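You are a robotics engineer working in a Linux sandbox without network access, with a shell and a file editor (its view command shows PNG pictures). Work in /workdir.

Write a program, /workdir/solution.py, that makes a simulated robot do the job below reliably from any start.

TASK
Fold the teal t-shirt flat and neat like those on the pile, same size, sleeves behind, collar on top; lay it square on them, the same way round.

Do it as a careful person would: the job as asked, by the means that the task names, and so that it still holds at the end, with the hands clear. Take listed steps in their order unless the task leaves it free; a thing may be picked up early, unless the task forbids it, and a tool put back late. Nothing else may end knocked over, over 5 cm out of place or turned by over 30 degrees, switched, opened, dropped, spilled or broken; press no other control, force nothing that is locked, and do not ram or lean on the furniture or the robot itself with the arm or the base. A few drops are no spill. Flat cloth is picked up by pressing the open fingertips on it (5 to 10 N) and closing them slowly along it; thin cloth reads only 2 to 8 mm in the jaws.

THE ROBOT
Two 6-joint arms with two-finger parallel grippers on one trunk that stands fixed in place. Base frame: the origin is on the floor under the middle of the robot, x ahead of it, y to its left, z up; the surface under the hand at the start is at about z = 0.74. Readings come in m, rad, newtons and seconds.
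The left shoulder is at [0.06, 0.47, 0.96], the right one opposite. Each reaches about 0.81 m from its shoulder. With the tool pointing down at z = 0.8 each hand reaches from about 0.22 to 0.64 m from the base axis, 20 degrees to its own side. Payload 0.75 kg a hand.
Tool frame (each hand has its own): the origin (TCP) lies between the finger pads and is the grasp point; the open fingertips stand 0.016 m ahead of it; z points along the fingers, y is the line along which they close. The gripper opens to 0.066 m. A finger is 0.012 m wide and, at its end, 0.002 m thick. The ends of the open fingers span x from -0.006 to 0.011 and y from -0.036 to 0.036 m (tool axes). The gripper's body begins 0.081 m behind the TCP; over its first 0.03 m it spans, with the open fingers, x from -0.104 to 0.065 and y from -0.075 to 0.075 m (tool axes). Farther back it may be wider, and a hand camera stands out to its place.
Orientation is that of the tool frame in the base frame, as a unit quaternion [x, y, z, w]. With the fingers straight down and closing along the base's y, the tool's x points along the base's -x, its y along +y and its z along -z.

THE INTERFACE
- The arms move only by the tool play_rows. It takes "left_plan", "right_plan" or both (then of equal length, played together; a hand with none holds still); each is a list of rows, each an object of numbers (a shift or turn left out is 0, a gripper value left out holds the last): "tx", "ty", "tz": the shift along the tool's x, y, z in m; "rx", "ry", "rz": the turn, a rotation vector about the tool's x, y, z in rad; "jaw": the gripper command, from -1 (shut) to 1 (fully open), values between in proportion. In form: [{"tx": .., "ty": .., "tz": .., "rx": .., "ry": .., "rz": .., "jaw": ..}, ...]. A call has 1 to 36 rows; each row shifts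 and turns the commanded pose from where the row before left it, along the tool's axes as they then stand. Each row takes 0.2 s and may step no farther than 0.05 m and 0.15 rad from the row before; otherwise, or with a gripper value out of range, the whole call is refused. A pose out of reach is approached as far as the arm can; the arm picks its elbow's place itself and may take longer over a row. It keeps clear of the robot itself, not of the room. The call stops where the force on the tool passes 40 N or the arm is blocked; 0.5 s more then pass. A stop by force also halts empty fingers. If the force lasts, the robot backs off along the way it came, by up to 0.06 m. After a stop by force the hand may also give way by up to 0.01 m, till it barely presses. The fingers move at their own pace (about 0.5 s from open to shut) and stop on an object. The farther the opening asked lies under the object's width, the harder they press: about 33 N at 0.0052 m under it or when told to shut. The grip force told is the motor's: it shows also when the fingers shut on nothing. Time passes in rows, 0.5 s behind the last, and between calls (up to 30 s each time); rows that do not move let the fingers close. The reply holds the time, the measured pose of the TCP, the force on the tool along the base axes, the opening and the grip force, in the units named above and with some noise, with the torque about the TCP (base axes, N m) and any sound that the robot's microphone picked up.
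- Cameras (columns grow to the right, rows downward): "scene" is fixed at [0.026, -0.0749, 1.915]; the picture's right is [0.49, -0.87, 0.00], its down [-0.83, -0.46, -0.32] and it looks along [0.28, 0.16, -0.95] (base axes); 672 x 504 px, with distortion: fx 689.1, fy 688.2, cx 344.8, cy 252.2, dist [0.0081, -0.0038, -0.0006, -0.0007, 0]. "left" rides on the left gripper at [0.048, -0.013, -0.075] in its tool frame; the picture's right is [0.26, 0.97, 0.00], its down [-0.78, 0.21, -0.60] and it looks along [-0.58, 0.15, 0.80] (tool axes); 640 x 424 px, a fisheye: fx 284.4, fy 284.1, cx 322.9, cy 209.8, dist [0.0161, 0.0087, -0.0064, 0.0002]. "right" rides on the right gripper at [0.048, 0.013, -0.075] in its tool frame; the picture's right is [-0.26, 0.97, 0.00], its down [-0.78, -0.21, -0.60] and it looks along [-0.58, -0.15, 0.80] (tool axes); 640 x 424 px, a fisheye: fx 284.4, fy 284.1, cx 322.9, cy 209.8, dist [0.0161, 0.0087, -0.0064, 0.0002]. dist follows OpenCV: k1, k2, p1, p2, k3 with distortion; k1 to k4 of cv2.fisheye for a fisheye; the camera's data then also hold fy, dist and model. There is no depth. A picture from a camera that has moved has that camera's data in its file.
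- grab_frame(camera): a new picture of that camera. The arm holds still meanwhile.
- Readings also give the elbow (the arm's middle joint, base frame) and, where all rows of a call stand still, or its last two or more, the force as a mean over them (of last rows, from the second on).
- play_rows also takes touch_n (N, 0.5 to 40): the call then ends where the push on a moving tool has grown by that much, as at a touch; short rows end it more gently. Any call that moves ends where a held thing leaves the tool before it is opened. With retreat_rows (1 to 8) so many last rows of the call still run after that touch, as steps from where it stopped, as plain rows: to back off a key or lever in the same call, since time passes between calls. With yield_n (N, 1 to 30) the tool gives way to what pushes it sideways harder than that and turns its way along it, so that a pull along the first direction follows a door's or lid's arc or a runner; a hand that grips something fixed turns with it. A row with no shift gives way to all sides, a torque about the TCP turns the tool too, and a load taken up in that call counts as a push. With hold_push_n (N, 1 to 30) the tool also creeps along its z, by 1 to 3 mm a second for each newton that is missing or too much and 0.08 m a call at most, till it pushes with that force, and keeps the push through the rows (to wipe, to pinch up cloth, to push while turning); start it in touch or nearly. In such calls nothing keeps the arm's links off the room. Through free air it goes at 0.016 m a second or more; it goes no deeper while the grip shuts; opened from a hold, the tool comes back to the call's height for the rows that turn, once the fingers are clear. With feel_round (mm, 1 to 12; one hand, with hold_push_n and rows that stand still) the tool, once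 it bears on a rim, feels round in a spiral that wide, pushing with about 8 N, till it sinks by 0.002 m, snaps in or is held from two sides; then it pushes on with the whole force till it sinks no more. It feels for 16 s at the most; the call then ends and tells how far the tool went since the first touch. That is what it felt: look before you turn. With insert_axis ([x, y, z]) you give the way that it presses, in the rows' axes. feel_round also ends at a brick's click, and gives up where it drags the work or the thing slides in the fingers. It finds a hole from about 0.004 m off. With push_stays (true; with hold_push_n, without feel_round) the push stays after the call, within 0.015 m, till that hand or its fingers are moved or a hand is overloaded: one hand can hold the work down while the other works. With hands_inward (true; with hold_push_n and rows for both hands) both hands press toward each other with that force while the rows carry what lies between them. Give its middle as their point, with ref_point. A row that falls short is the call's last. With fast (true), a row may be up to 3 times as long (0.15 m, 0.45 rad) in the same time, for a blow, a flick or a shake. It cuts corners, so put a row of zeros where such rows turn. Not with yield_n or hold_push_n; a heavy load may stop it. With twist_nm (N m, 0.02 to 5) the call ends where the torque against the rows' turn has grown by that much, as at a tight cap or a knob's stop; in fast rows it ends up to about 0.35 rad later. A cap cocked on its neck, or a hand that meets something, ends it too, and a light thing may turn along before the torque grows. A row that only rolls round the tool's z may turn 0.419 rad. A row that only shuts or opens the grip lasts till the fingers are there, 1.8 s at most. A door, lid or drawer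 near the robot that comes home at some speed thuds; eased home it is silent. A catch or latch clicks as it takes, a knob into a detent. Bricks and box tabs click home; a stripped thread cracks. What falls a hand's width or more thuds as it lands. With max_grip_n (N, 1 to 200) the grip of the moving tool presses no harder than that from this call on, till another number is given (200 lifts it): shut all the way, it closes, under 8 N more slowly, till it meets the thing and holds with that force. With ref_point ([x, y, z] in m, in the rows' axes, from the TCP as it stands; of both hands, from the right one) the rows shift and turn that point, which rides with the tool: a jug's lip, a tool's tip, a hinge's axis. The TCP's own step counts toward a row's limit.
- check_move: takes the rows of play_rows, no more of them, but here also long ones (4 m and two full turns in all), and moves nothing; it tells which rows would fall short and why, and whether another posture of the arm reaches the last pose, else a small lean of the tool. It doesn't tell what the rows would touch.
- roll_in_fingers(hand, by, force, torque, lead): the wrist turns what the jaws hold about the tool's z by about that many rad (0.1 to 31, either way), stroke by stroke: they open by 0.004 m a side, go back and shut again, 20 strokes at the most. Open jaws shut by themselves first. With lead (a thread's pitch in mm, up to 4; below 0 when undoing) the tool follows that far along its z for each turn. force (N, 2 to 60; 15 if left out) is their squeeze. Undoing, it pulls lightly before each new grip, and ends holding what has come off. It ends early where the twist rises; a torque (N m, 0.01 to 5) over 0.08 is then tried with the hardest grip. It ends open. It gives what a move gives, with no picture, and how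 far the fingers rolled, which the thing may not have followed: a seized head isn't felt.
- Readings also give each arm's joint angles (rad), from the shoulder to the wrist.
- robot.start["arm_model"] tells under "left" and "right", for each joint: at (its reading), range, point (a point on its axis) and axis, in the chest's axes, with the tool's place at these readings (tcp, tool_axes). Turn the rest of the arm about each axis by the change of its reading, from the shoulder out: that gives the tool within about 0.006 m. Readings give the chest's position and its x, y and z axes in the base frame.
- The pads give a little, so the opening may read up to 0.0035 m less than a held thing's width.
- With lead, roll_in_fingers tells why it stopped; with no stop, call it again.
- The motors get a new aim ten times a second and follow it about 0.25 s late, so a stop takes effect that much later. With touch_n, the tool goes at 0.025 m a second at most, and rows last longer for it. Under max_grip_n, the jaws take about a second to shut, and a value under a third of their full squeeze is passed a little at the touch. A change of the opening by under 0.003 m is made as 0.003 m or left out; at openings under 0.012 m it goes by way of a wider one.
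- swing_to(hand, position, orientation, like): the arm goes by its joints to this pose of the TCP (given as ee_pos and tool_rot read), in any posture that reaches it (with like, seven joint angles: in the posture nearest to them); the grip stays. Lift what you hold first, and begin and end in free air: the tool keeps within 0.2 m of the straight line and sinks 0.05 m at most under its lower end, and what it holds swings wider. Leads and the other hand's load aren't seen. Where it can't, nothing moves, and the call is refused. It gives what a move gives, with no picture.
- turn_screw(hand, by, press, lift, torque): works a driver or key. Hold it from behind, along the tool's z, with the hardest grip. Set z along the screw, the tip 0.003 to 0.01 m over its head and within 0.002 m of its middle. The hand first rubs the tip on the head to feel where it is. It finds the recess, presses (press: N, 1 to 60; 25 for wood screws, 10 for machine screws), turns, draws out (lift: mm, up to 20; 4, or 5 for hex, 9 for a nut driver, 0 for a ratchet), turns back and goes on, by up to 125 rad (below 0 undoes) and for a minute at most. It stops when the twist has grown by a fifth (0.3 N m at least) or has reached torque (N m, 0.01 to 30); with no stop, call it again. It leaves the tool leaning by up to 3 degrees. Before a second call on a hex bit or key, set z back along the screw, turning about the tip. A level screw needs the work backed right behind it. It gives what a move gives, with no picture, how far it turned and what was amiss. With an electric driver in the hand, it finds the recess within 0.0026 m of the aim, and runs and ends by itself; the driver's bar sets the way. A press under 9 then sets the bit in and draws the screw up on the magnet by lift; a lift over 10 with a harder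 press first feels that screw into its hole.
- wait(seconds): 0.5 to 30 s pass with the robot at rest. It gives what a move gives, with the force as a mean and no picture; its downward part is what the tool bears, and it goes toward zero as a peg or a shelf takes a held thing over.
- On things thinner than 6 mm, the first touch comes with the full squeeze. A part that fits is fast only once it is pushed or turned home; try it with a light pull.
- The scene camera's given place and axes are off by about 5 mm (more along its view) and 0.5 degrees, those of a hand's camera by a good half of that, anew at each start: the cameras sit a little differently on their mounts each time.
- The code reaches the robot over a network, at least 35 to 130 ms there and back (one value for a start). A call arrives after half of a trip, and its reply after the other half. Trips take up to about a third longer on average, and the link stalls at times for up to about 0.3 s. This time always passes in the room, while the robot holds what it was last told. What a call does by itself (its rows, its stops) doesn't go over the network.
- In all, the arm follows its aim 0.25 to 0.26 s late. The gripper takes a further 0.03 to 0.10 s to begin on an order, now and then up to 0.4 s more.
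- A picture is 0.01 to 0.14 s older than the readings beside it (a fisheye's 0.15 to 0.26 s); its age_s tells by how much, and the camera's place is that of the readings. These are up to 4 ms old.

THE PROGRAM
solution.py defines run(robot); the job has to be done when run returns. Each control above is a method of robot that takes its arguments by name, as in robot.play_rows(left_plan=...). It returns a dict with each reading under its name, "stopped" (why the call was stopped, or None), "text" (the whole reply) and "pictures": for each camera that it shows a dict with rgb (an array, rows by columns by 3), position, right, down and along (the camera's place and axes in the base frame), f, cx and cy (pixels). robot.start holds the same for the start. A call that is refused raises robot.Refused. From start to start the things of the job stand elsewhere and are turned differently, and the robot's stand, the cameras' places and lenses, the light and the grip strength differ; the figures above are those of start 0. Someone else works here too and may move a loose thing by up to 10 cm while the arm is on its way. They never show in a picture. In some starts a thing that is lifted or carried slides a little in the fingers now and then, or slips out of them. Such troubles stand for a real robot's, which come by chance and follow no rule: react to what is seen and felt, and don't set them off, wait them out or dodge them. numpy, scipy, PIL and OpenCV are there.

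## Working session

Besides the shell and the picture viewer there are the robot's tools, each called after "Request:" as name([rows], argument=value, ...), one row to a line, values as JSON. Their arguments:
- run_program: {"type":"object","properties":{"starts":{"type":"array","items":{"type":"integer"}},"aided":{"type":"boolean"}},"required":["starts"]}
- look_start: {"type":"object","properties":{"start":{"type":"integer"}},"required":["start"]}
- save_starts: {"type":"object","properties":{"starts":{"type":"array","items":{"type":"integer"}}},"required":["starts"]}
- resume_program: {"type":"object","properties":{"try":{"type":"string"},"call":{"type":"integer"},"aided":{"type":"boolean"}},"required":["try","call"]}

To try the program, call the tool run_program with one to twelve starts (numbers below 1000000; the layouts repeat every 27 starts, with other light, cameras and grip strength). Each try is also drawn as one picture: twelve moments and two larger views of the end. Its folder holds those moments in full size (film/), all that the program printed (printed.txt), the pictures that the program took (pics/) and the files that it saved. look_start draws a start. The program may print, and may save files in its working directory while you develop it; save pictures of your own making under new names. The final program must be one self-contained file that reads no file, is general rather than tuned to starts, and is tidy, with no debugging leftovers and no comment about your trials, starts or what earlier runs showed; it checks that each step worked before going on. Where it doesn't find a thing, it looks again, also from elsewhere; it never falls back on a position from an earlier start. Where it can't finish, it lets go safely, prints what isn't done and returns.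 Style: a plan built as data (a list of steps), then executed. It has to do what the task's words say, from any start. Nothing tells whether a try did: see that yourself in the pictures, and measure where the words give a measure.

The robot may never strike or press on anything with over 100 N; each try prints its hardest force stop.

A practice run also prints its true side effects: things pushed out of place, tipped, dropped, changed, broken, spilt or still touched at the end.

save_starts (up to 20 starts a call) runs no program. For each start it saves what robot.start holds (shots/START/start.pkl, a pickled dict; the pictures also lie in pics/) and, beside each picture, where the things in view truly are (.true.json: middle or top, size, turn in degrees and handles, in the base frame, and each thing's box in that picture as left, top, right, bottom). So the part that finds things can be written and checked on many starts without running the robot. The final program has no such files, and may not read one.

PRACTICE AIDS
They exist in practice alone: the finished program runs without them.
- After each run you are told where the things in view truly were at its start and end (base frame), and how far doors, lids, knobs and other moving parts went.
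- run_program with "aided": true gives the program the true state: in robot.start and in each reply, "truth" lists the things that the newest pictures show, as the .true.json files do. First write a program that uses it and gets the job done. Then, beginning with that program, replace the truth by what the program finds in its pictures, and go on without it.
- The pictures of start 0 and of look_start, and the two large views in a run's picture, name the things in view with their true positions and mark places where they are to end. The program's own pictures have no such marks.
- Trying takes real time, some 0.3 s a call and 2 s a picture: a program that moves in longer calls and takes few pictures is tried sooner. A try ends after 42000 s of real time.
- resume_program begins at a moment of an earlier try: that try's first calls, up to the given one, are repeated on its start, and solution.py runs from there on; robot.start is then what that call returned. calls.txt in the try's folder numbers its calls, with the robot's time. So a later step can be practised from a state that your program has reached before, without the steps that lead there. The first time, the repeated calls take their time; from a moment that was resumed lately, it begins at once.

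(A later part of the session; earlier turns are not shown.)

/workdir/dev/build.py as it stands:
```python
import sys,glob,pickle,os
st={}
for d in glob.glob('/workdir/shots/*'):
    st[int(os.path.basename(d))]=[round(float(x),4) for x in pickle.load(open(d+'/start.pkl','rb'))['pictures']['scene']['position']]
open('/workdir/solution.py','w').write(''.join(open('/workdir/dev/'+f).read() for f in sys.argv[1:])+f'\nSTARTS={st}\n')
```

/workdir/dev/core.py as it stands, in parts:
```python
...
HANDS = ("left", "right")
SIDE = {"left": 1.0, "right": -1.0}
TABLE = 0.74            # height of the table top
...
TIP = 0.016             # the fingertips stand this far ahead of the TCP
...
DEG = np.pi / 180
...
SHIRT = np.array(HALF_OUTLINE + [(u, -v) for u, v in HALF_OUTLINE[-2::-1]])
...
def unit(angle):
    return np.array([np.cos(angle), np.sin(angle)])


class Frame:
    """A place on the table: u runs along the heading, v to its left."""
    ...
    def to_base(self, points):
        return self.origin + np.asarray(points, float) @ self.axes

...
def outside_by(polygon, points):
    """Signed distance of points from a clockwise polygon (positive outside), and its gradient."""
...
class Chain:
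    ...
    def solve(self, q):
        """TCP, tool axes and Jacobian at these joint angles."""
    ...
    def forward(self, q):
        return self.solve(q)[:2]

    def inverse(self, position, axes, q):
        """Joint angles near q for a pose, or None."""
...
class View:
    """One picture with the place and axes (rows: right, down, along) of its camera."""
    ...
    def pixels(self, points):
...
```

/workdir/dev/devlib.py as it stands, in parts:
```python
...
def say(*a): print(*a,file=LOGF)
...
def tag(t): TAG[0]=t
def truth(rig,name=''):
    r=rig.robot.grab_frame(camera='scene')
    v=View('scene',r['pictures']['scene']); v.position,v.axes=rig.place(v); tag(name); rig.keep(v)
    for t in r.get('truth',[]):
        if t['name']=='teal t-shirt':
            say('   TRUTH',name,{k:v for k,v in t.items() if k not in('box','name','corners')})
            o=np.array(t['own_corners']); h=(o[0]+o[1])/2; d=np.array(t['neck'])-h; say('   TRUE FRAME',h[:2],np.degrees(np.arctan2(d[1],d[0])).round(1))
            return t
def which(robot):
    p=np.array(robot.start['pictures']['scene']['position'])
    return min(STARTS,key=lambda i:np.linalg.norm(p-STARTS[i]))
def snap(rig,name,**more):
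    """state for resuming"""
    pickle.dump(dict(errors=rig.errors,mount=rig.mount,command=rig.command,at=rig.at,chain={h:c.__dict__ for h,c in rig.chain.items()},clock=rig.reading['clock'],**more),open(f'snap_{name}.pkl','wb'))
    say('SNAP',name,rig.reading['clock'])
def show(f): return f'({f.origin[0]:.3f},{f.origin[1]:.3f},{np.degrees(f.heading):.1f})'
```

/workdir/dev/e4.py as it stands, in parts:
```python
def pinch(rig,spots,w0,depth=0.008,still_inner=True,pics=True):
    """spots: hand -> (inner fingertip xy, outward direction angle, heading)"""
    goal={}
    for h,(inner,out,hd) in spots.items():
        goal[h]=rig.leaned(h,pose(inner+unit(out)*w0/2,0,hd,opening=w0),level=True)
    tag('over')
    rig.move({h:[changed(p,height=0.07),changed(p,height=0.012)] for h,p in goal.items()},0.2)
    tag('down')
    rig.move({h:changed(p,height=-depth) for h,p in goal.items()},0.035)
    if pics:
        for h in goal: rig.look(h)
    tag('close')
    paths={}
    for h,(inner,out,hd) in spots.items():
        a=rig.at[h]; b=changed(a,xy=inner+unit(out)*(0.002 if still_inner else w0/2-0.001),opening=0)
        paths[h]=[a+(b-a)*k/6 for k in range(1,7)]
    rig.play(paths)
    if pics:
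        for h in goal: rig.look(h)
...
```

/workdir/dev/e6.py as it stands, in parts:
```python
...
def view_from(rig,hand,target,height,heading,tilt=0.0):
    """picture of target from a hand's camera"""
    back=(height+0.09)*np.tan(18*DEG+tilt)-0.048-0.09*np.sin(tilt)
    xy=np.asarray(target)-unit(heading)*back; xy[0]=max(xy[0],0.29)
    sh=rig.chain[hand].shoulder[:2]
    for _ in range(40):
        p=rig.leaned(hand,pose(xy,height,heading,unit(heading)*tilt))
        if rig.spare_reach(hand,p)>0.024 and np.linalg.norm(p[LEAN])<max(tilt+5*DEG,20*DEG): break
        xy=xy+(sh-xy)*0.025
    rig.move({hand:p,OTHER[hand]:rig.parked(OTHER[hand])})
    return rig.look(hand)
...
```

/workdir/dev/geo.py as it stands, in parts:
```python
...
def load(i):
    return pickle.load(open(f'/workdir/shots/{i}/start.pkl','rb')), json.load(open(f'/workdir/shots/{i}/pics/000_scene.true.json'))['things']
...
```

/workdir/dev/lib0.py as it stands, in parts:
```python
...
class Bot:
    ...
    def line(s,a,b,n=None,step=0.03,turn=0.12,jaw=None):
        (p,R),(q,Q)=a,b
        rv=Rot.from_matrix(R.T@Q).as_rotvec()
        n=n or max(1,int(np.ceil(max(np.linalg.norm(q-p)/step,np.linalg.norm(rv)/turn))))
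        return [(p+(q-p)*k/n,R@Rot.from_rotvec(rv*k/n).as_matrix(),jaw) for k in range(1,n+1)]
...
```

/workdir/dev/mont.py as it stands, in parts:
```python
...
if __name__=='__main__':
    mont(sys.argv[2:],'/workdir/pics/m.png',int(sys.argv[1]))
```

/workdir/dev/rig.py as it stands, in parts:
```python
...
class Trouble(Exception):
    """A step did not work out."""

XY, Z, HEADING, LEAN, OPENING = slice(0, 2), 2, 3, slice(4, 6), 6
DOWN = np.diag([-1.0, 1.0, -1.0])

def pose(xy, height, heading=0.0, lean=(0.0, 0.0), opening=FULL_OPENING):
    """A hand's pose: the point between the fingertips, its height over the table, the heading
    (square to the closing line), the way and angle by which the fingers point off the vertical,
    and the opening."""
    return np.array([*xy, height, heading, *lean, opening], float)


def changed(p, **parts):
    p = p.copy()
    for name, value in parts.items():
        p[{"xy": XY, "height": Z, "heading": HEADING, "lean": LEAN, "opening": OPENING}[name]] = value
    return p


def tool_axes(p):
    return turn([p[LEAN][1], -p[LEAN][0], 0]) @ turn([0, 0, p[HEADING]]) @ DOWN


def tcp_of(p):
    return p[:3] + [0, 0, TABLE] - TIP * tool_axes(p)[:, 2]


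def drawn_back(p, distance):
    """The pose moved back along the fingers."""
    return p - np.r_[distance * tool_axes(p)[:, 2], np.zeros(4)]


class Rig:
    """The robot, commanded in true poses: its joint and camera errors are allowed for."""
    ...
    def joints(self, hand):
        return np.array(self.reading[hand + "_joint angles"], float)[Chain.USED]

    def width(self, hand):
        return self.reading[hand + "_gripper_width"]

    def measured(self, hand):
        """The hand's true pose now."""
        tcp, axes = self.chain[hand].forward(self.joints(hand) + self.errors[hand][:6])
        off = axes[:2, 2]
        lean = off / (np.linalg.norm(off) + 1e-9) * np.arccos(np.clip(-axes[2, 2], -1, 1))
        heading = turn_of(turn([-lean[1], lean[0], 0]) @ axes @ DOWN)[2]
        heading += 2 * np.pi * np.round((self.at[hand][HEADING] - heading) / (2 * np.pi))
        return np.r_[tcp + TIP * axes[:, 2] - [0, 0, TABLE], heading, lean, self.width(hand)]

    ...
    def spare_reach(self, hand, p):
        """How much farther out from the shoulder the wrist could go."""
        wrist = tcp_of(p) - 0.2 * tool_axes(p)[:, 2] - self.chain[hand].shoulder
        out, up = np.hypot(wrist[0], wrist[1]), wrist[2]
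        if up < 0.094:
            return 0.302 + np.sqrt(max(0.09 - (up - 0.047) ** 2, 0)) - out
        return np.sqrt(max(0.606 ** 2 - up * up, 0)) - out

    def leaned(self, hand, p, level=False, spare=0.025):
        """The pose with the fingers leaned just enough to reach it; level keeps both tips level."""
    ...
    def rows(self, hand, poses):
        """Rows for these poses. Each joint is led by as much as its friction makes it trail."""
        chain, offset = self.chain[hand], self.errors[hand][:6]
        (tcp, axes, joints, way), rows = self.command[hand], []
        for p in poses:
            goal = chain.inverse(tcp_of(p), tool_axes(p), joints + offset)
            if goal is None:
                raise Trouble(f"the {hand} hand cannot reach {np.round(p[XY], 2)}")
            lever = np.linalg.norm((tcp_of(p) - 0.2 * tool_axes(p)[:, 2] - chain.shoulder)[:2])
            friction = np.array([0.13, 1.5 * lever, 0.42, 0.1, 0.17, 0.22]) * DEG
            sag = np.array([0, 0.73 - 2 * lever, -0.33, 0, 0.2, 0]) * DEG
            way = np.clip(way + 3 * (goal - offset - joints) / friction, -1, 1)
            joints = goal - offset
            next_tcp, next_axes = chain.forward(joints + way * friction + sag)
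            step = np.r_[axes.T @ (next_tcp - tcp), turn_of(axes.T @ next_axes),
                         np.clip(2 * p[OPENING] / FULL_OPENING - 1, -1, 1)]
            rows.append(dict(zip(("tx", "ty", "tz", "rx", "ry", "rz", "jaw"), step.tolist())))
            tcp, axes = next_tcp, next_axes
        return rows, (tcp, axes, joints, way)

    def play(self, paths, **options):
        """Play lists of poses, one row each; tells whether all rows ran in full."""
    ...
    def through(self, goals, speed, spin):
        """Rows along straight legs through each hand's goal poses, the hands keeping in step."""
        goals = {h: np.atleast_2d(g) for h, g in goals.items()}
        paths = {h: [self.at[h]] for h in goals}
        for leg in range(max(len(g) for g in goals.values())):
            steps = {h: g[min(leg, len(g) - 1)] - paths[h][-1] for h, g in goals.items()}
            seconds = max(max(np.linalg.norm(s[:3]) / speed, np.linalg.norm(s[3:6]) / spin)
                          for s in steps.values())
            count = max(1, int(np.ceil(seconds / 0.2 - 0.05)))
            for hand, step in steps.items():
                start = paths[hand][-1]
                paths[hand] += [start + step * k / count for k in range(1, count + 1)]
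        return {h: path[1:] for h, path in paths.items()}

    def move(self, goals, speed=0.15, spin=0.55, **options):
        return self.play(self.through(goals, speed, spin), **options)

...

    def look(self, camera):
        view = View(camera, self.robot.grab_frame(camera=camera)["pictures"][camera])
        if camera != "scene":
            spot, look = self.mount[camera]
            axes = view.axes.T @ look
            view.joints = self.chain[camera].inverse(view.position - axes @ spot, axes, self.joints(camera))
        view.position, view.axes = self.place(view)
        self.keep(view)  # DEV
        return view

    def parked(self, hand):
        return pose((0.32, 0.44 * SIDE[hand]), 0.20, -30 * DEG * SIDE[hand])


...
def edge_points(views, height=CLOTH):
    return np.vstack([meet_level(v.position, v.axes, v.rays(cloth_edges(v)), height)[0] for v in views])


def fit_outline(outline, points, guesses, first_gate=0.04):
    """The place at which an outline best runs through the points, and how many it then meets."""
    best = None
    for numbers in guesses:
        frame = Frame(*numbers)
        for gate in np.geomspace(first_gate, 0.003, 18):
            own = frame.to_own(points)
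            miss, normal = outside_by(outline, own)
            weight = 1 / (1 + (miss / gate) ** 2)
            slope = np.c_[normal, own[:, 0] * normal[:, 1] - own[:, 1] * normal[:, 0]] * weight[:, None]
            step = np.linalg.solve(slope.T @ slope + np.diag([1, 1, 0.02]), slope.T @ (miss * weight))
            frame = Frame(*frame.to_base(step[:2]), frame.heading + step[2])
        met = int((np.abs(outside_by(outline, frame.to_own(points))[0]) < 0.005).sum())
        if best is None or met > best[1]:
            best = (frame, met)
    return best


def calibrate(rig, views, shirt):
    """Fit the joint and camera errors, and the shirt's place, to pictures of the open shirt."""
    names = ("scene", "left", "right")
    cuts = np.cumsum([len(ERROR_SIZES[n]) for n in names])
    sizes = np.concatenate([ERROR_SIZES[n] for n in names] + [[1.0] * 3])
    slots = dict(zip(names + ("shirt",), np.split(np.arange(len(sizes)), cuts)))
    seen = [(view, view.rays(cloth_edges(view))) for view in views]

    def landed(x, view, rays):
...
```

```bash
cd /workdir/runs; for s in 24 26 10 1; do echo == $s; grep -v '^survey\|^look\|TRUTH' 010_start$s/log.txt | cut -c1-170; done; cat > /workdir/dev/vm.py <<'EOF'
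"""vm.py COLS [crop=x0,x1,y0,y1] files: montage of saved views; scene views are drawn top-down"""
import sys,pickle,cv2,numpy as np,os
sys.path.insert(0,'/workdir/dev')
from core import View
cols=int(sys.argv[1]); fs=sys.argv[2:]; crop=(0.17,0.72,-0.3,0.3); z=0.745; W=1500//cols
while '=' in fs[0]:
    k,v=fs.pop(0).split('=')
    if k=='crop': crop=tuple(map(float,v.split(',')))
    if k=='z': z=float(v)
    if k=='w': W=int(v)
ims=[]
for f in fs:
    orth=f.endswith(':o'); f=f[:-2] if orth else f
    raw=f.endswith(':r'); f=f[:-2] if raw else f
    if f.endswith('.png'): im=cv2.imread(f); im=cv2.resize(im,(W,int(im.shape[0]*W/im.shape[1])),interpolation=cv2.INTER_AREA)
    else:
        v=View.__new__(View); v.__dict__=pickle.load(open(f,'rb'))
        if (v.name=='scene' or orth) and not raw:
            res=(crop[3]-crop[2])/W; X,Y=np.meshgrid(np.arange(crop[1],crop[0],-res),crop[3]-np.arange(W)*res,indexing='ij')
            m=v.pixels(np.stack([X,Y,X*0+z],-1)).astype(np.float32); im=cv2.remap(v.rgb[:,:,::-1].copy(),m[...,0],m[...,1],cv2.INTER_CUBIC)
            for k in np.arange(-1,1,0.1):
                r=int((crop[1]-k)/res); c=int((crop[3]-k)/res)
                cv2.line(im,(0,r),(8,r),(0,0,255)); cv2.putText(im,'%.1f'%k,(9,r+4),0,0.35,(0,0,255)); cv2.line(im,(c,im.shape[0]-8),(c,im.shape[0]),(0,0,255)); cv2.putText(im,'%.1f'%k,(c-10,im.shape[0]-10),0,0.35,(0,0,255))
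        else: im=cv2.resize(v.rgb[:,:,::-1],(W,int(v.rgb.shape[0]*W/v.rgb.shape[1])),interpolation=cv2.INTER_AREA)
    im=np.ascontiguousarray(im); cv2.putText(im,os.path.dirname(f).split('/')[-1][4:]+' '+os.path.basename(f)[:-4],(5,14),0,0.45,(0,0,255),1); ims.append(im)
while len(ims)%cols: ims.append(ims[0]*0)
rows=[]
for i in range(0,len(ims),cols):
    h=max(x.shape[0] for x in ims[i:i+cols]); rows.append(np.hstack([np.pad(x,((0,h-x.shape[0]),(0,0),(0,0))) for x in ims[i:i+cols]]))
cv2.imwrite('/workdir/pics/m.png',np.vstack(rows))
EOF
python3 ../dev/vm.py 4 010_start{24,26,10,1}/*slid_scene.pkl
```

```text
== 24
shirt (0.351,0.183,-18.9) 240 284
calibrated (0.350,0.181,-18.6) 0.0004321764276546953 cpu 0.2
left [-1.4 -0.  -0.1  4.2  2.   5.2  0.1  0.2  0. ] [-1.8  1.9 -0.5]
right [ 1.7  0.2  0.2 -4.3 -0.9  2.6  0.   0.  -0. ] [ 1.9 -0.6  0.3]
scene [ 0.1 -0.  -0.2] [-0.5  0.1  2.1]
calibrated (0.347,0.182,-17.7) 0.0007992336878276102 cpu 0.7
left [-1.8  0.1 -0.7  4.4  2.8  5.5  0.5  0.1  0. ] [ 1.  -0.3  0.7]
right [ 1.8  0.1 -0.1 -4.  -0.7  1.9  0.1 -0.1 -0. ] [ 0.  -2.2  3.8]
scene [ 0.1 -0.  -0.9] [-0.7  0.8  2.1]
   TRUE FRAME [0.352 0.182] -18.4
over     t=66/62 l xy=[0.509 0.23 ] h=15.8 a=[-53.  -0.   0.] d=[ 0.1 -0.6  1.8] F=[1.6, -0.5, 1.5] w=66.1 g=0
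over     t=66/62 r xy=[0.452 0.049] h=15.4 a=[17. 30.  9.] d=[ 0.3 -0.7  1.4] F=[-3.7, -6.8, 2.5] w=66.1 g=0
down     t=67/77 l xy=[0.51  0.229] h=2.6 a=[-53.  -0.  -0.] d=[ 1.  -1.1  6.6] F=[-3.7, 3.0, 10.7] w=66.1 g=0
down     t=67/77 r xy=[0.456 0.054] h=8.5 a=[17. 31. 10.] d=[ 4.3  4.8 12.5] F=[-5.1, -6.6, 9.1] w=66.1 g=0
down     t=68/93 l xy=[0.51  0.229] h=3.6 a=[-53.  -0.  -0.] d=[ 1.  -1.1  5. ] F=[3.0, -1.2, 6.5] w=66.1 g=0
down     t=68/93 r xy=[0.453 0.051] h=9.6 a=[17. 30.  9.] d=[1.1 1.4 5. ] F=[5.7, 9.0, -0.9] w=66.1 g=0
slide    t=71/144 l xy=[0.435 0.155] h=2.8 a=[-35.   0.   0.] d=[5.2 0.2 4.3] F=[6.0, -4.9, 0.2] w=65.7 g=0
slide    t=71/144 r xy=[ 0.431 -0.032] h=8.7 a=[35. 26. 18.] d=[1.3 3.2 4.1] F=[2.9, 6.6, -2.2] w=66.1 g=0
up       t=73/152 l xy=[0.43  0.154] h=99.7 a=[-35.  -0.   0.] d=[-0.3 -0.9 -0.3] F=[-0.2, 0.1, -3.1] w=66.1 g=0
up       t=73/152 r xy=[ 0.432 -0.035] h=100.5 a=[35. 26. 18.] d=[1.6 0.5 0.5] F=[1.1, 2.0, -3.9] w=66.1 g=0
goal (0.290,0.060,0.0) is (0.292,0.064,-1.3) 589 663
   TRUE FRAME [0.297 0.065] -1.8
== 26
shirt (0.187,-0.137,6.0) 176 229
calibrated (0.197,-0.140,6.0) 0.00039752419707386104 cpu 0.2
left [-1.1 -0.6 -0.1  5.4 -1.  -0.5  0.1  0.3  0. ] [ 0.4  0.8 -0.2]
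right [ 0.4 -0.2  0.2 -1.3 -1.   0.3  0.   0.1  0. ] [-2.8 -0.2  0.1]
scene [0.1 0.3 0.1] [ 1.9 -1.2  5.9]
calibrated (0.200,-0.137,5.5) 0.0007549310878676313 cpu 0.7
left [-1.6  0.3 -1.   5.4 -1.1 -1.5  0.   0.1 -0. ] [ 2.5 -0.2 -5.6]
right [-0.1  1.  -0.9 -0.9 -0.8  0.2 -0.   0.   0. ] [-3.9  0.  -3.3]
scene [-0.1  0.5  0.4] [ 3.1 -0.5  5.7]
   TRUE FRAME [ 0.195 -0.135] 5.7
over     t=68/58 l xy=[ 0.41  -0.022] h=16.7 a=[-29.   9.  -5.] d=[ 0.5 -0.9  2.7] F=[-0.3, -0.7, 2.3] w=65.9 g=0
over     t=68/58 r xy=[ 0.429 -0.21 ] h=14.3 a=[40. -0.  0.] d=[0.8 0.2 0.3] F=[1.3, 0.7, 1.8] w=65.9 g=0
down     t=69/72 l xy=[ 0.41  -0.022] h=0.8 a=[-29.   9.  -5.] d=[-0.5 -1.1  4.8] F=[-3.0, 4.9, 4.0] w=65.9 g=0
down     t=69/72 r xy=[ 0.427 -0.212] h=-2.3 a=[40. -1. -0.] d=[-1.4 -1.4  1.7] F=[-4.2, -3.0, 10.7] w=65.9 g=0
down     t=70/90 l xy=[ 0.41  -0.023] h=1.4 a=[-29.   9.  -5.] d=[ 0.2 -1.4  4.7] F=[-4.7, 6.6, 5.8] w=65.9 g=0
down     t=70/90 r xy=[ 0.429 -0.21 ] h=-1.9 a=[41. -0. -0.] d=[0.7 0.4 4.4] F=[-5.1, -4.1, 14.2] w=65.9 g=0
slide    t=73/143 l xy=[0.51 0.06] h=1.9 a=[-35.   9.  -7.] d=[-0.4 -5.1  5.1] F=[-4.8, 3.9, 2.9] w=65.9 g=0
slide    t=73/143 r xy=[ 0.514 -0.126] h=-3.0 a=[35. -0. -0.] d=[ 3.6 -1.3  3.3] F=[-7.3, -6.6, 5.4] w=65.9 g=0
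up       t=74/151 l xy=[0.51  0.064] h=100.2 a=[-35.   8.  -6.] d=[ 0.2 -1.   0.2] F=[1.1, -1.3, -3.3] w=65.9 g=0
up       t=74/151 r xy=[ 0.511 -0.125] h=96.6 a=[35. -0. -0.] d=[ 0.8 -0.3 -3.4] F=[0.7, 1.3, -2.4] w=65.9 g=0
goal (0.290,-0.030,0.0) is (0.290,-0.069,7.5) 429 641
   TRUE FRAME [ 0.289 -0.066] 7.8
== 10
shirt (0.248,-0.005,-18.9) 177 295
calibrated (0.258,-0.002,-18.7) 0.0003756550635678044 cpu 0.2
left [-0.7  0.1  0.1  0.9  2.7  0.9  0.1  0.2  0. ] [-1.9  0.3 -0.3]
right [ 1.4 -0.3  0.  -2.3  1.3 -1.8 -0.   0.4  0. ] [-0.9 -1.2 -0.3]
scene [-0.1  0.2 -0. ] [-1.   0.5 15. ]
calibrated (0.257,-0.002,-18.4) 0.0007625450068356706 cpu 0.7
left [-0.7  0.2 -0.4  0.8  3.2  1.3  0.2  0.2 -0. ] [-0.7 -2.2  1.1]
right [ 1.2  0.2  0.1 -2.2  0.8 -2.6 -0.2  0.5  0. ] [-0.7 -0.2 -2.7]
scene [-0.1  0.2 -0.3] [-1.2  0.5 15.2]
   TRUE FRAME [ 0.264 -0.002] -19.1
over     t=66/57 l xy=[0.494 0.015] h=16.6 a=[-53.   9. -13.] d=[-1.3 -3.5  2.6] F=[0.8, -0.7, 1.6] w=66.0 g=0
over     t=66/57 r xy=[ 0.435 -0.161] h=15.5 a=[17.  0. -0.] d=[-0.4  0.4  1.5] F=[0.1, 0.5, 1.4] w=66.0 g=0
down     t=68/74 l xy=[0.496 0.012] h=5.0 a=[-54.  10. -14.] d=[ 0.8 -6.3  9. ] F=[-1.7, 2.3, 5.7] w=66.0 g=0
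down     t=68/74 r xy=[ 0.435 -0.161] h=0.9 a=[17.  0. -0.] d=[-0.3  0.5  4.9] F=[-2.9, -2.5, 10.8] w=66.0 g=0
down     t=69/91 l xy=[0.495 0.014] h=6.0 a=[-54.  10. -14.] d=[-0.6 -5.   4.9] F=[5.1, -5.0, -1.2] w=66.0 g=0
down     t=69/91 r xy=[ 0.435 -0.161] h=0.9 a=[17.  0. -0.] d=[-0.3  0.5  4. ] F=[-4.5, -3.2, 8.2] w=66.0 g=0
slide    t=71/132 l xy=[0.51  0.059] h=5.4 a=[-35.  13. -10.] d=[-0.3 -5.7  4.4] F=[6.6, -7.0, -1.7] w=66.0 g=0
slide    t=71/132 r xy=[ 0.511 -0.123] h=0.6 a=[35.  0. -0.] d=[0.9 1.9 3.7] F=[-1.6, -1.5, 4.0] w=66.0 g=0
up       t=73/143 l xy=[0.51  0.066] h=99.1 a=[-35.  13.  -9.] d=[-0.3  0.8 -0.9] F=[0.5, -0.3, -3.3] w=66.0 g=0
up       t=73/143 r xy=[ 0.51  -0.126] h=99.7 a=[35.  0. -0.] d=[ 0.3 -0.8 -0.3] F=[1.5, 0.4, -3.2] w=66.0 g=0
goal (0.290,-0.030,0.0) is (0.290,-0.032,0.5) 597 696
   TRUE FRAME [ 0.299 -0.033] -0.1
== 1
shirt (0.188,0.043,0.9) 188 262
calibrated (0.196,0.031,0.9) 0.0004146228587802301 cpu 0.2
left [-1.2 -0.9  0.2  4.1 -1.5 -6.9  0.1  0.2 -0.1] [ 1.7 -1.9  0.3]
right [-0.8 -0.2 -0.2  1.3  1.1  5.8  0.  -0.  -0. ] [-0.5  0.4 -0.5]
scene [0.5 0.3 0.2] [ 1.7 -3.5  0.5]
calibrated (0.189,0.031,0.4) 0.0011439288883681664 cpu 0.7
left [-1.2  0.3  0.5  4.6 -2.2 -7.7  0.8 -0.6 -0.1] [ -2.   -6.  -12.5]
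right [-0.5  0.   0.1  1.3  1.   6.5  0.3 -0.3 -0. ] [ 2.1 -0.8 -6.9]
scene [0.5 0.  0.5] [-0.7 -3.5  1.4]
   TRUE FRAME [0.193 0.031] 0.8
over     t=62/54 l xy=[0.406 0.127] h=15.0 a=[-35.   7.  -5.] d=[-2.6 -1.2  1. ] F=[-0.2, 0.4, 1.5] w=65.9 g=0
over     t=62/54 r xy=[ 0.409 -0.062] h=15.5 a=[35.  0. -0.] d=[-0.2  0.4  1.5] F=[1.1, 1.8, 1.9] w=65.9 g=0
down     t=63/68 l xy=[0.407 0.126] h=-1.2 a=[-34.   7.  -5.] d=[-1.6 -2.3  2.8] F=[-2.4, 2.1, 6.2] w=65.9 g=0
down     t=63/68 r xy=[ 0.409 -0.062] h=0.4 a=[35.  0. -0.] d=[-0.2  0.4  4.4] F=[-4.6, -5.8, 9.0] w=65.9 g=0
slide    t=66/118 l xy=[0.509 0.062] h=-2.2 a=[-35.   7.  -5.] d=[-1.  -3.1  1.8] F=[-7.9, 6.6, 2.5] w=65.9 g=0
slide    t=66/118 r xy=[ 0.509 -0.118] h=0.5 a=[35.  0.  0.] d=[-0.7  6.9  4.5] F=[-9.6, -4.6, 6.1] w=65.9 g=0
up       t=68/131 l xy=[0.51  0.064] h=100.0 a=[-35.   7.  -5.] d=[-0.4 -1.3 -0. ] F=[1.2, -0.4, -3.0] w=65.9 g=0
up       t=68/131 r xy=[ 0.51  -0.126] h=100.9 a=[35. -0. -0.] d=[ 0.2 -1.1  0.9] F=[-0.7, 0.4, -3.5] w=65.9 g=0
goal (0.290,-0.030,0.0) is (0.288,-0.025,0.2) 565 708
   TRUE FRAME [ 0.295 -0.024] -0.1
```

View /workdir/pics/m.png

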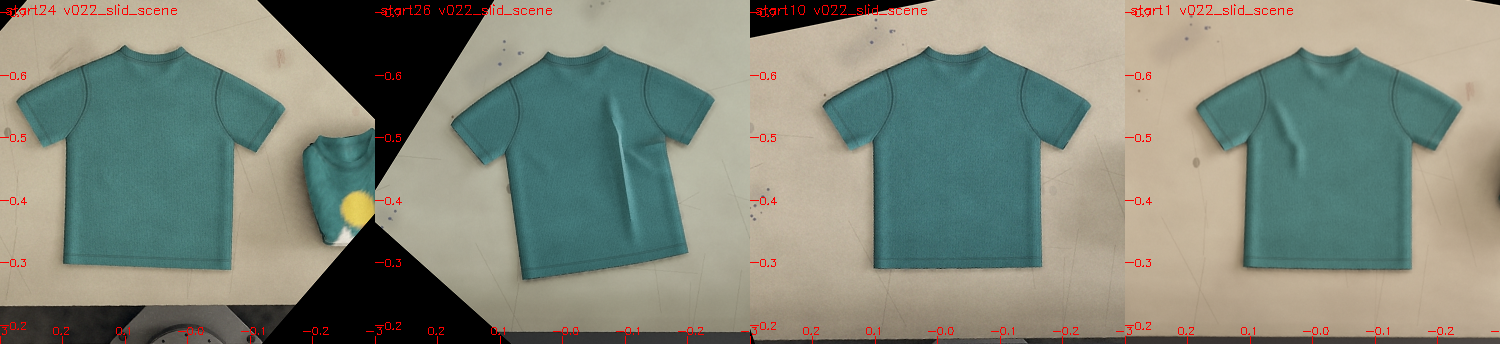

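```bash
cd /workdir/dev; cat > e7.py <<'EOF'

def run(robot):
    rig=Rig(robot); LOG=[]
    rig.move({h:rig.parked(h) for h in HANDS})
    for xy,hd,t in (((0.30,0.30),0,0),((0.45,0.32),-60,20),((0.6,0.35),0,10),((0.68,0.3),-15,30),((0.38,0.5),80,25),((0.4,0.35),0,-25)):
        p=pose(xy,0,hd*DEG,unit(hd*DEG)*t*DEG,0.03); h='left'
        rig.move({h:[changed(p,height=0.08),changed(p,height=0.015)]})
        for d in (0.0,-0.005,-0.01,-0.015,-0.02,-0.025):
            ok=rig.play({h:rig.through({h:changed(p,height=d)},0.02,0.5)[h]+[changed(p,height=d)]*3})
            if not ok: break
            ch=rig.chain[h]; q=rig.joints(h); qc=ch.inverse(*rig.command[h][:2],q)
            LOG.append((xy,d,q,qc,np.r_[rig.reading[h+'_contact_force'],rig.reading[h+'_ft_torque']],ch.solve(q)[2]))
            if rig.reading[h+'_contact_force'][2]>27: break
        rig.move({h:changed(p,height=0.08)})
    pickle.dump(LOG,open('k.pkl','wb'))
EOF
python3 build.py core.py rig.py devlib.py e7.py
```

```text
(no output)
```

Request:
run_program(starts=[7,26], aided=true)

```text
start 7: the program ran to its end; ended at 71 s after 36 calls; force stops 2, the hardest at 40 N; side effects: none; picture: runs/011_start7/film.png
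truly, at the start (base frame, m): teal t-shirt middle [0.436, -0.134, 0.742], its own corners (two of the hem, then the upper outer ends) [[0.237, -0.241, 0.742], [0.276, 0.025, 0.745], [0.553, 0.061, 0.743], [0.493, -0.353, 0.743]], the middle of its top edge [0.596, -0.157, 0.742], 100% lying open; folded teal t-shirt middle [0.403, -0.478, 0.77], turned -57.0 degrees; folded teal t-shirt middle [0.404, -0.487, 0.75], turned -60.0 degrees
truly, at the end (base frame, m): teal t-shirt middle [0.436, -0.134, 0.742], its own corners (two of the hem, then the upper outer ends) [[0.237, -0.241, 0.742], [0.276, 0.025, 0.745], [0.553, 0.061, 0.743], [0.493, -0.353, 0.743]], the middle of its top edge [0.596, -0.157, 0.742], 100% lying open; folded teal t-shirt middle [0.403, -0.478, 0.77], turned -57.0 degrees; folded teal t-shirt middle [0.404, -0.487, 0.75], turned -60.0 degrees

start 26: the program ran to its end; ended at 73 s after 38 calls; force stops 4, the hardest at 44 N; side effects: none; picture: runs/011_start26/film.png
truly, at the start (base frame, m): teal t-shirt middle [0.376, -0.117, 0.742], its own corners (two of the hem, then the upper outer ends) [[0.208, -0.269, 0.742], [0.181, -0.001, 0.745], [0.442, 0.1, 0.743], [0.484, -0.316, 0.743]], the middle of its top edge [0.536, -0.101, 0.742], 100% lying open; folded teal t-shirt middle [0.34, -0.521, 0.77], turned -100.0 degrees; folded teal t-shirt middle [0.335, -0.536, 0.75], turned -103.0 degrees
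truly, at the end (base frame, m): teal t-shirt middle [0.376, -0.117, 0.742], its own corners (two of the hem, then the upper outer ends) [[0.208, -0.269, 0.742], [0.181, -0.001, 0.745], [0.442, 0.1, 0.743], [0.484, -0.316, 0.743]], the middle of its top edge [0.536, -0.101, 0.742], 100% lying open; folded teal t-shirt middle [0.34, -0.521, 0.77], turned -100.0 degrees; folded teal t-shirt middle [0.335, -0.536, 0.75], turned -103.0 degrees
```

```bash
cd /workdir/dev; cat > kfit.py <<'EOF'
import pickle,numpy as np
np.set_printoptions(precision=2,suppress=True,linewidth=200)
E=[];T=[]
for st in (7,26):
    L=pickle.load(open(f'../runs/011_start{st}/k.pkl','rb'))
    for i,(xy,d,q,qc,w,J) in enumerate(L):
        e=qc-q; t=-J.T@w
        if st==7: print(xy,d,np.degrees(e),t,w[:3])
        E.append(e);T.append(t)
E=np.array(E);T=np.array(T)
for j in range(6):
    c=np.linalg.lstsq(np.c_[T[:,j],np.ones(len(T))],E[:,j],rcond=None)[0]; print(j,'K',1/c[0],'off',np.degrees(c[1]),'res',np.degrees(E[:,j]-c[0]*T[:,j]).std(),'range',np.degrees(E[:,j]).std())
EOF
python3 kfit.py
```

```text
(0.3, 0.3) 0.0 [-0.28  0.73  0.24 -0.8  -0.1   0.31] [-0.02  0.6   0.47  0.04  0.01  0.03] [ 0.6 -0.4  2. ]
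(0.3, 0.3) -0.005 [-0.28  1.5   0.12 -0.81 -0.78  0.43] [-0.02  5.18 -0.28  0.04 -1.81 -0.03] [-5.4  3.7 23.8]
(0.45, 0.32) 0.0 [-0.15  0.87 -0.42 -0.19 -0.46 -0.08] [ 0.42  3.99 -1.39  0.24 -1.21 -0.03] [-9.5  4.5 15.1]
(0.45, 0.32) -0.005 [-0.03  1.63 -0.56  0.4  -1.06 -0.76] [ 0.    7.03 -3.04  0.31 -2.47 -0.08] [-19.2   6.7  27.1]
(0.6, 0.35) 0.0 [-0.01  0.53  0.18 -0.62 -0.56  0.29] [ 0.08  4.17  0.82  0.07 -0.92 -0.03] [-4.7  1.1  9.9]
(0.6, 0.35) -0.005 [-0.01  1.11  0.13 -0.65 -1.09 -0.  ] [-0.03  6.04 -0.6   0.06 -2.52 -0.08] [-14.2   2.9  16.7]
(0.6, 0.35) -0.01 [-0.01  1.63  0.03 -0.68 -1.62 -0.13] [ 0.31  8.3  -1.1   0.12 -3.72 -0.17] [-20.3   4.7  23.4]
(0.6, 0.35) -0.015 [-0.12  2.1  -0.25 -0.19 -2.02 -1.07] [-0.13 11.19 -0.62  0.01 -4.57 -0.24] [-23.6   4.4  30.7]
(0.68, 0.3) 0.0 [-0.01  0.41  0.01 -0.9  -0.52  0.21] [ 0.3   2.85 -0.02  0.01 -0.75 -0.08] [-6.8  2.2  7.1]
(0.68, 0.3) -0.005 [-0.01  0.89 -0.13 -0.9  -0.7   0.23] [ 0.77  5.48 -0.21  0.07 -1.46 -0.14] [-14.1   4.8  13.8]
(0.68, 0.3) -0.01 [-0.01  1.39 -0.28 -0.51 -0.63  0.09] [ 0.04  6.57  0.57 -0.02 -1.2  -0.14] [-13.5   3.4  15.3]
(0.68, 0.3) -0.015 [-0.01  1.95 -0.34 -0.52 -0.96  0.12] [-0.41  9.59 -0.17 -0.03 -2.38 -0.14] [-24.6   5.6  23.8]
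(0.38, 0.5) 0.0 [-0.02  0.45 -0.27  0.26  0.29 -0.39] [ 0.5   0.02 -1.06 -0.14 -0.73 -0.04] [-2.6  1.1  2.2]
(0.38, 0.5) -0.005 [-0.02  0.5  -0.26  0.39  0.62 -0.61] [ 0.22 -0.2  -1.23 -0.22 -0.6  -0.02] [-3.   0.3  1.6]
(0.38, 0.5) -0.01 [ 0.1   0.72 -0.39  0.31  0.68 -0.34] [ 0.16  0.28 -0.99 -0.21 -0.63 -0.05] [-2.9  0.   3.1]
(0.38, 0.5) -0.015 [ 0.1   0.55 -0.18  0.17  0.53 -0.4 ] [ 0.44  0.38 -0.88 -0.12 -0.74 -0.05] [-2.5  0.9  3.3]
(0.38, 0.5) -0.02 [ 0.1   0.55 -0.16  0.29  0.57 -0.45] [ 0.34  0.02 -0.9  -0.16 -0.6  -0.05] [-2.2  0.6  2. ]
(0.38, 0.5) -0.025 [ 0.1   0.62 -0.15  0.11  0.45 -0.31] [ 0.37  0.2  -1.02 -0.17 -0.68 -0.04] [-2.7  0.7  2.9]
(0.4, 0.35) 0.0 [ 0.08  0.75 -0.21  0.28 -0.21 -0.69] [-0.43  2.6  -0.32 -0.14 -1.64 -0.08] [-3.4  0.   9.6]
(0.4, 0.35) -0.005 [ 0.08  1.43 -0.54  0.31 -0.81 -1.16] [ 0.16  4.35 -2.36  0.3  -3.82 -0.15] [-10.9   4.2  18.8]
(0.4, 0.35) -0.01 [ 0.08  2.12 -0.66  0.28 -1.37 -1.36] [ 0.38  7.05 -2.19  0.39 -5.11 -0.29] [-12.7   5.3  27.8]
0 K 4255.695004648159 off 0.0032062140870887513 res 0.11511363542112658 range 0.11519081634301183
1 K 398.38317023294155 off 0.4987202242834749 res 0.2400433813392584 range 0.5279099535665688
2 K 346.0161647686311 off -0.018981990955620132 res 0.18854975944645952 range 0.25419657552213504
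3 K -265.5831758522495 off -0.05807239406495636 res 0.47744745950710443 range 0.47888762542335533
4 K 152.8334135053511 off 0.10337425843766404 res 0.36623371018297823 range 0.6218415290971786
5 K 11.056766059108538 off 0.15878836399294777 res 0.42647289725504467 range 0.5916127891834366
```

```bash
cd /workdir/dev; python3 - <<'EOF'
s=open('rig.py').read()
s=s.replace('XY, Z, HEADING, LEAN, OPENING = slice(0, 2), 2, 3, slice(4, 6), 6\n','''XY, Z, HEADING, LEAN, OPENING, PUSH = slice(0, 2), 2, 3, slice(4, 6), 6, 7
PARTS = {"xy": XY, "height": Z, "heading": HEADING, "lean": LEAN, "opening": OPENING, "push": PUSH}
STIFFNESS = np.array([240.0, 240, 240, 130, 130, 100])   # of the joints, N m / rad
''')
s=s.replace('''    and the opening."""
    return np.array([*xy, height, heading, *lean, opening], float)''','''    the opening, and the downward push."""
    return np.array([*xy, height, heading, *lean, opening, 0.0], float)''')
s=s.replace('''p[{"xy": XY, "height": Z, "heading": HEADING, "lean": LEAN, "opening": OPENING}[name]] = value''','p[PARTS[name]] = value')
s=s.replace('''def tcp_of(p):
    return p[:3] + [0, 0, TABLE] - TIP * tool_axes(p)[:, 2]
''','''def tips_from_tcp(axes):
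    """From the TCP to the point between the fingertips, at the height of their lower corners."""
    return TIP * axes[:, 2] + [0, 0, min(0.011 * axes[2, 0], -0.006 * axes[2, 0]) - TABLE]


def tcp_of(p):
    return p[:3] - tips_from_tcp(tool_axes(p))
''')
s=s.replace('np.r_[distance * tool_axes(p)[:, 2], np.zeros(4)]','np.r_[distance * tool_axes(p)[:, 2], np.zeros(5)]')
s=s.replace('return np.r_[tcp + TIP * axes[:, 2] - [0, 0, TABLE], heading, lean, self.width(hand)]','return np.r_[tcp + tips_from_tcp(axes), heading, lean, self.width(hand), 0.0]')
s=s.replace('''            next_tcp, next_axes = chain.forward(joints + way * friction + sag)''','''            give = -p[PUSH] * chain.solve(goal)[2][2] / STIFFNESS
            next_tcp, next_axes = chain.forward(joints + way * friction + sag + give)''')
s=s.replace('''np.linalg.norm(s[3:6]) / spin)
''','''np.linalg.norm(s[3:6]) / spin,
                              abs(s[OPENING]) / 0.08, abs(s[PUSH]) / 15)
''')
s=s.replace('''    def look(self, camera):
''','''    def look(self, camera):
        if camera != "scene":
            self.reading = self.robot.wait(seconds=0.5)
''')
a=s.index('def fit_outline'); b=s.index('def calibrate')
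s=s[:a]+'''def fit_shape(shape, guess, leeway, points, first_gate=0.04):
    """The numbers with which an outline best runs through the points, and which points it meets."""
    guess, leeway = np.array(guess, float), np.array(leeway, float)
    numbers = guess
    for gate in np.geomspace(first_gate, 0.003, 16):
        miss = outside_by(shape(numbers), points)[0]
        weight = 1 / (1 + (miss / gate) ** 2) / 0.005
        slope = np.array([np.clip(outside_by(shape(numbers + 1e-4 * step), points)[0] - miss, -1e-4, 1e-4)
                          for step in np.diag(leeway)]) * weight / 1e-4
        numbers = numbers - leeway * np.linalg.solve(slope @ slope.T + np.eye(len(guess)),
                                                     slope @ (miss * weight) + (numbers - guess) / leeway)
    return numbers, np.abs(outside_by(shape(numbers), points)[0]) < 0.005


def cut_off(polygon, beyond):
    """What is left of a polygon without the part where the linear measure is positive."""
    kept = []
    for a, b, far_a, far_b in zip(polygon, np.roll(polygon, -1, 0), beyond, np.roll(beyond, -1)):
        if far_a <= 0:
            kept.append(a)
        if far_a * far_b < 0:
            kept.append(a + (b - a) * far_a / (far_a - far_b))
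    return np.array(kept)


def shirt_shape(numbers, folded=()):
    """The shirt's outline: its frame, then each folded side's width at the hem and the shoulder."""
    outline = SHIRT
    for side, (low, high) in zip(folded, np.reshape(numbers[3:], (-1, 2))):
        outline = cut_off(outline, SIDE[side] * outline[:, 1] - low - (high - low) * outline[:, 0] / 0.335)
    return Frame(*numbers[:3]).to_base(outline)


'''+s[b:]
open('rig.py','w').write(s)
EOF
cat > job.py <<'EOF'

OTHER={'left':'right','right':'left'}
HALF_WIDTH=0.081
def park(rig):
    rig.move({h:rig.parked(h) for h in HANDS})
def view_from(rig,hand,target,height,heading,tilt=0.0):
    """picture of target from a hand's camera"""
    back=(height+0.09)*np.tan(18*DEG+tilt)-0.048-0.09*np.sin(tilt)
    xy=np.asarray(target)-unit(heading)*back; xy[0]=max(xy[0],0.29 if height<0.13 else 0.25)
    sh=rig.chain[hand].shoulder[:2]
    for _ in range(40):
        p=rig.leaned(hand,pose(xy,height,heading,unit(heading)*tilt))
        if rig.spare_reach(hand,p)>0.024 and np.linalg.norm(p[LEAN])<max(tilt+5*DEG,20*DEG): break
        xy=xy+(sh-xy)*0.025
    rig.move({hand:p,OTHER[hand]:rig.parked(OTHER[hand])})
    return rig.look(hand)
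def find_shirt(pts,guesses,folded=(),gate=0.04):
    fits=[fit_shape(lambda n:shirt_shape(n,folded),np.r_[g,[HALF_WIDTH]*2*len(folded)],[0.1,0.1,0.3]+[0.01]*2*len(folded),pts,gate) for g in guesses]
    n,met=max(fits,key=lambda f:f[1].sum())
    say('found',show(Frame(*n[:3])),(n[3:]*1000).round(0),met.sum(),len(pts))
    return n
def survey(rig):
    tag('survey'); park(rig)
    views=[rig.look('scene')]
    shirt=Frame(*find_shirt(edge_points(views),[(x,y,a) for x in (0.22,0.32) for y in(-0.12,0.0,0.12) for a in (-0.2,0.2)]))
    for stage in ((((0.12,0.06),0.24,0,0),((0.24,0.08),0.22,-80,0)),
                  (((0.26,0.16),0.10,0,0),((0.33,0.05),0.10,-35,30),((0.27,0.15),0.12,-130,0),((0.06,0.10),0.12,-90,0),((0.02,-0.09),0.09,-60,25),((0.2,0.15),0.14,40,0))):
        for h in HANDS:
            g=SIDE[h]
            for (u,v),hh,hd,t in stage:
                views.append(view_from(rig,h,shirt.to_base((u,g*v)),hh,g*hd*DEG,t*DEG))
        park(rig)
        shirt,miss=calibrate(rig,views,shirt)
    say('calibrated',show(shirt),miss)
    for n,e in rig.errors.items(): say(n,np.degrees(e[:-3]).round(1),(e[-3:]*1000).round(1))
    return shirt
def look_round(rig,frame,u=0.2):
    tag('look')
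    views=[view_from(rig,h,frame.to_base((u,SIDE[h]*0.07)),0.22,frame.heading-SIDE[h]*80*DEG) for h in HANDS]
    park(rig)
    return views+[rig.look('scene')]
def press(rig,goals,force):
    tag('down')
    rig.move({h:[p,changed(p,push=force)] for h,p in goals.items()},0.03)
    rig.move({h:changed(rig.at[h],height=min(rig.at[h][Z],rig.measured(h)[Z])) for h in goals},0.03)
def between(a,b,f): return Frame(*(a.numbers()*(1-f)+b.numbers()*f))
def slide(rig,shirt,goal,spots,force=8,opening=0.066):
    tag('over')
    def at(h,f,height):
        fr=between(shirt,goal,f)
        return pose(fr.to_base(spots[h]),height,fr.heading-SIDE[h]*35*DEG,opening=opening)
    tilt={h:max(np.linalg.norm(rig.leaned(h,at(h,f,0),level=True)[LEAN]) for f in (0,0.5,1)) for h in spots}
    def P(h,f,height):
        p=at(h,f,height); return changed(p,lean=unit(p[HEADING])*tilt[h])
    rig.move({h:[P(h,0,0.08),P(h,0,0.014)] for h in spots})
    press(rig,{h:P(h,0,0.002) for h in spots},force)
    tag('slide')
    rig.move({h:[changed(P(h,f,rig.at[h][Z]),push=force) for f in (0.25,0.5,0.75,1)] for h in spots},0.07)
    tag('up')
    rig.move({h:[P(h,1,0.02),P(h,1,0.1)] for h in spots},0.1)
def pinch(rig,spots,w0=0.03,force=6,thick=0.002,tilt=0.0,pics=False,roll=0.0):
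    """spots: hand -> (inner fingertip xy, outward direction angle, heading)"""
    goal={}
    for h,(inner,out,hd) in spots.items():
        goal[h]=rig.leaned(h,pose(inner+unit(out)*w0/2*np.cos(roll),thick,hd,unit(hd)*tilt-unit(out)*roll,opening=w0),level=True,spare=0.015)
    tag('over')
    rig.move({h:[drawn_back(p,0.08),drawn_back(p,0.02)] for h,p in goal.items()})
    press(rig,goal,force)
    if pics:
        for h in goal: rig.look(h)
    tag('close')
    paths={}
    for h,(inner,out,hd) in spots.items():
        a=rig.at[h]; b=changed(a,xy=inner+unit(out)*0.002,opening=0,height=a[Z]-np.sin(roll)*w0/2)
        paths[h]=[a+(b-a)*k/5 for k in range(1,6)]+[b,b]
    rig.play(paths)
    if pics:
        for h in goal: rig.look(h)
    return all(rig.width(h)>0.0006 for h in goal)
def flap(rig,shirt,side,goal,k=0.6,end_h=0.012,wipe=0.03,lift=0.015,pics=False,hem_lean=35,allow=0.005):
    g=SIDE[side]; S,H=side,OTHER[side]
    uv={S:np.array([0.2605,g*0.196]),H:np.array([0.0155,g*0.119])}
    out={S:g*88*DEG,H:g*135*DEG}
    if not pinch(rig,{h:(shirt.to_base(uv[h]),shirt.heading+out[h],shirt.heading+out[h]-g*90*DEG) for h in uv},pics=pics): raise Trouble('missed')
    tag('drag'); paths={}
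    for h in uv:
        a=changed(rig.at[h],push=0); paths[h]=[]
        for f in (0,0.33,0.67,1):
            fr=between(shirt,goal,f)
            paths[h].append(rig.leaned(h,changed(a,xy=fr.to_base(uv[h]),height=lift if h==S else 0.012,heading=fr.heading+out[h]-g*90*DEG),spare=0.015))
    rig.move(paths,0.08)
    N=12; paths={}
    for h in uv:
        a=rig.at[h]; L=abs(uv[h][1])-HALF_WIDTH; paths[h]=[]
        for i in range(1,N+1):
            f=i/N; ph=np.pi*f; xy=goal.to_base((uv[h][0],g*(HALF_WIDTH+L*np.cos(ph)+allow*f)))
            p=changed(a,xy=xy,height=k*L*np.sin(ph)+end_h)
            if h==H: p=changed(p,heading=a[HEADING]-g*70*DEG*f,lean=a[LEAN]*(1-f)+f*unit(goal.heading+g*70*DEG)*hem_lean*DEG)
            else: p=changed(p,lean=a[LEAN]*(1-f))
            paths[h].append(rig.leaned(h,p,spare=0.015))
    tag('arc'); rig.move(paths,0.12)
    if pics:
        for h in uv: rig.look(h)
    tag('open'); on=-g*goal.axes[1]; paths={}
    for h in uv:
        a=rig.at[h]; w=wipe if h==S else wipe*0.4
        b=rig.leaned(h,changed(a,xy=a[XY]+on*0.010,opening=0.022),spare=0.01)
        c=rig.leaned(h,changed(b,xy=b[XY]+on*w,height=b[Z]+0.004),spare=0.01)
        paths[h]=[b,b,c]
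    rig.move(paths,0.05)
    tag('up')
    rig.move({h:[drawn_back(rig.at[h],0.03)+np.r_[0,0,0.01,np.zeros(5)],drawn_back(rig.at[h],0.1)+np.r_[0,0,0.02,np.zeros(5)]] for h in uv})
    park(rig)
def half_fold(rig,n,pics=False,inset=0.02,top=0.16):
    shirt=Frame(*n[:3]); w={'right':n[3:5],'left':n[5:7]}
    uv={h:np.array([inset,SIDE[h]*(w[h][0]-0.026)]) for h in HANDS}
    if not pinch(rig,{h:(shirt.to_base(uv[h]),shirt.heading+np.pi,shirt.heading-SIDE[h]*90*DEG) for h in HANDS},0.034,7,0.003,33*DEG,pics): raise Trouble('missed')
    tag('lift'); goal=Frame(0.29,0.0,0.0); paths={}
    for h in HANDS:
        a=changed(rig.at[h],push=0); b=changed(a,xy=goal.to_base((0,uv[h][1])),height=top,heading=-SIDE[h]*90*DEG)
        paths[h]=[changed(a,height=0.015),b]
    rig.move(paths,0.1)
    views=[rig.look(c) for c in ('left','right','scene')]
    guess=n.copy(); guess[:3]=(0.19,0.01,0); pts=edge_points(views); pts=pts[(pts[:,0]>0.45)&(np.abs(pts[:,1])<0.14)]
    m,met=fit_shape(lambda x:shirt_shape(np.r_[x,n[3:]],('right','left')),guess[:3],[0.05,0.03,0.1],pts)
    now=Frame(*m); say('lifted',show(now),met.sum(),len(pts))
    tag('lay'); paths={}; N=8
    for h in HANDS:
        a=rig.at[h]; mid=(w['left'][1]-w['right'][1]-w['left'][0]+w['right'][0])/2
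        end=now.to_base((0.338-inset,uv[h][1]+mid))
        paths[h]=[rig.leaned(h,changed(a,xy=a[XY]+(end-a[XY])*np.sin(f*np.pi/2),height=0.025+(top-0.025)*np.cos(f*np.pi/2)**1.3,heading=now.heading-SIDE[h]*90*DEG),spare=0.015) for f in np.arange(1,N+1)/N*0.999]
    rig.move(paths,0.12)
    if pics:
        for h in uv: rig.look(h)
    tag('open'); on=now.axes[0]; paths={}
    for h in uv:
        a=rig.at[h]
        b=rig.leaned(h,changed(a,xy=a[XY]+on*0.010,opening=0.026),spare=0.01)
        c=rig.leaned(h,changed(b,xy=b[XY]+on*0.025,height=b[Z]+0.004),spare=0.01)
        paths[h]=[b,b,c]
    rig.move(paths,0.05)
    tag('up')
    rig.move({h:[drawn_back(rig.at[h],0.03)+np.r_[0,0,0.01,np.zeros(5)],drawn_back(rig.at[h],0.1)+np.r_[0,0,0.02,np.zeros(5)]] for h in uv})
    park(rig)
    return now
EOF
cat > e8.py <<'EOF'

def run(robot):
    st=which(robot); rig=Rig(robot); shirt=survey(rig); truth(rig,'start')
    kw={21:dict(),48:dict(k=0.8),102:dict(k=0.6,wipe=0.0),156:dict(k=0.45,end_h=0.016)}[st]
    goal=Frame(0.305,-0.035,0.0)
    slide(rig,shirt,goal,{h:(0.2,SIDE[h]*0.095) for h in HANDS})
    n=find_shirt(edge_points(look_round(rig,goal)),[goal.numbers()]); snap(rig,'slid',n=n)
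    flap(rig,Frame(*n),'right',goal,pics=True,**kw); truth(rig,'flap1')
    n=find_shirt(edge_points(look_round(rig,goal)),[goal.numbers()],('right',)); snap(rig,'flap1',n=n)
    goal=Frame(0.305,0.035,0.0)
    flap(rig,Frame(*n[:3]),'left',goal,**kw); truth(rig,'flap2')
    n=find_shirt(edge_points(look_round(rig,goal)),[goal.numbers()],('right','left')); snap(rig,'flap2',n=n)
    now=half_fold(rig,n,True); truth(rig,'half')
    look_round(rig,now,0.27); snap(rig,'half',n=now.numbers())
EOF
python3 build.py core.py rig.py devlib.py job.py e8.py
```

```text
(no output)
```

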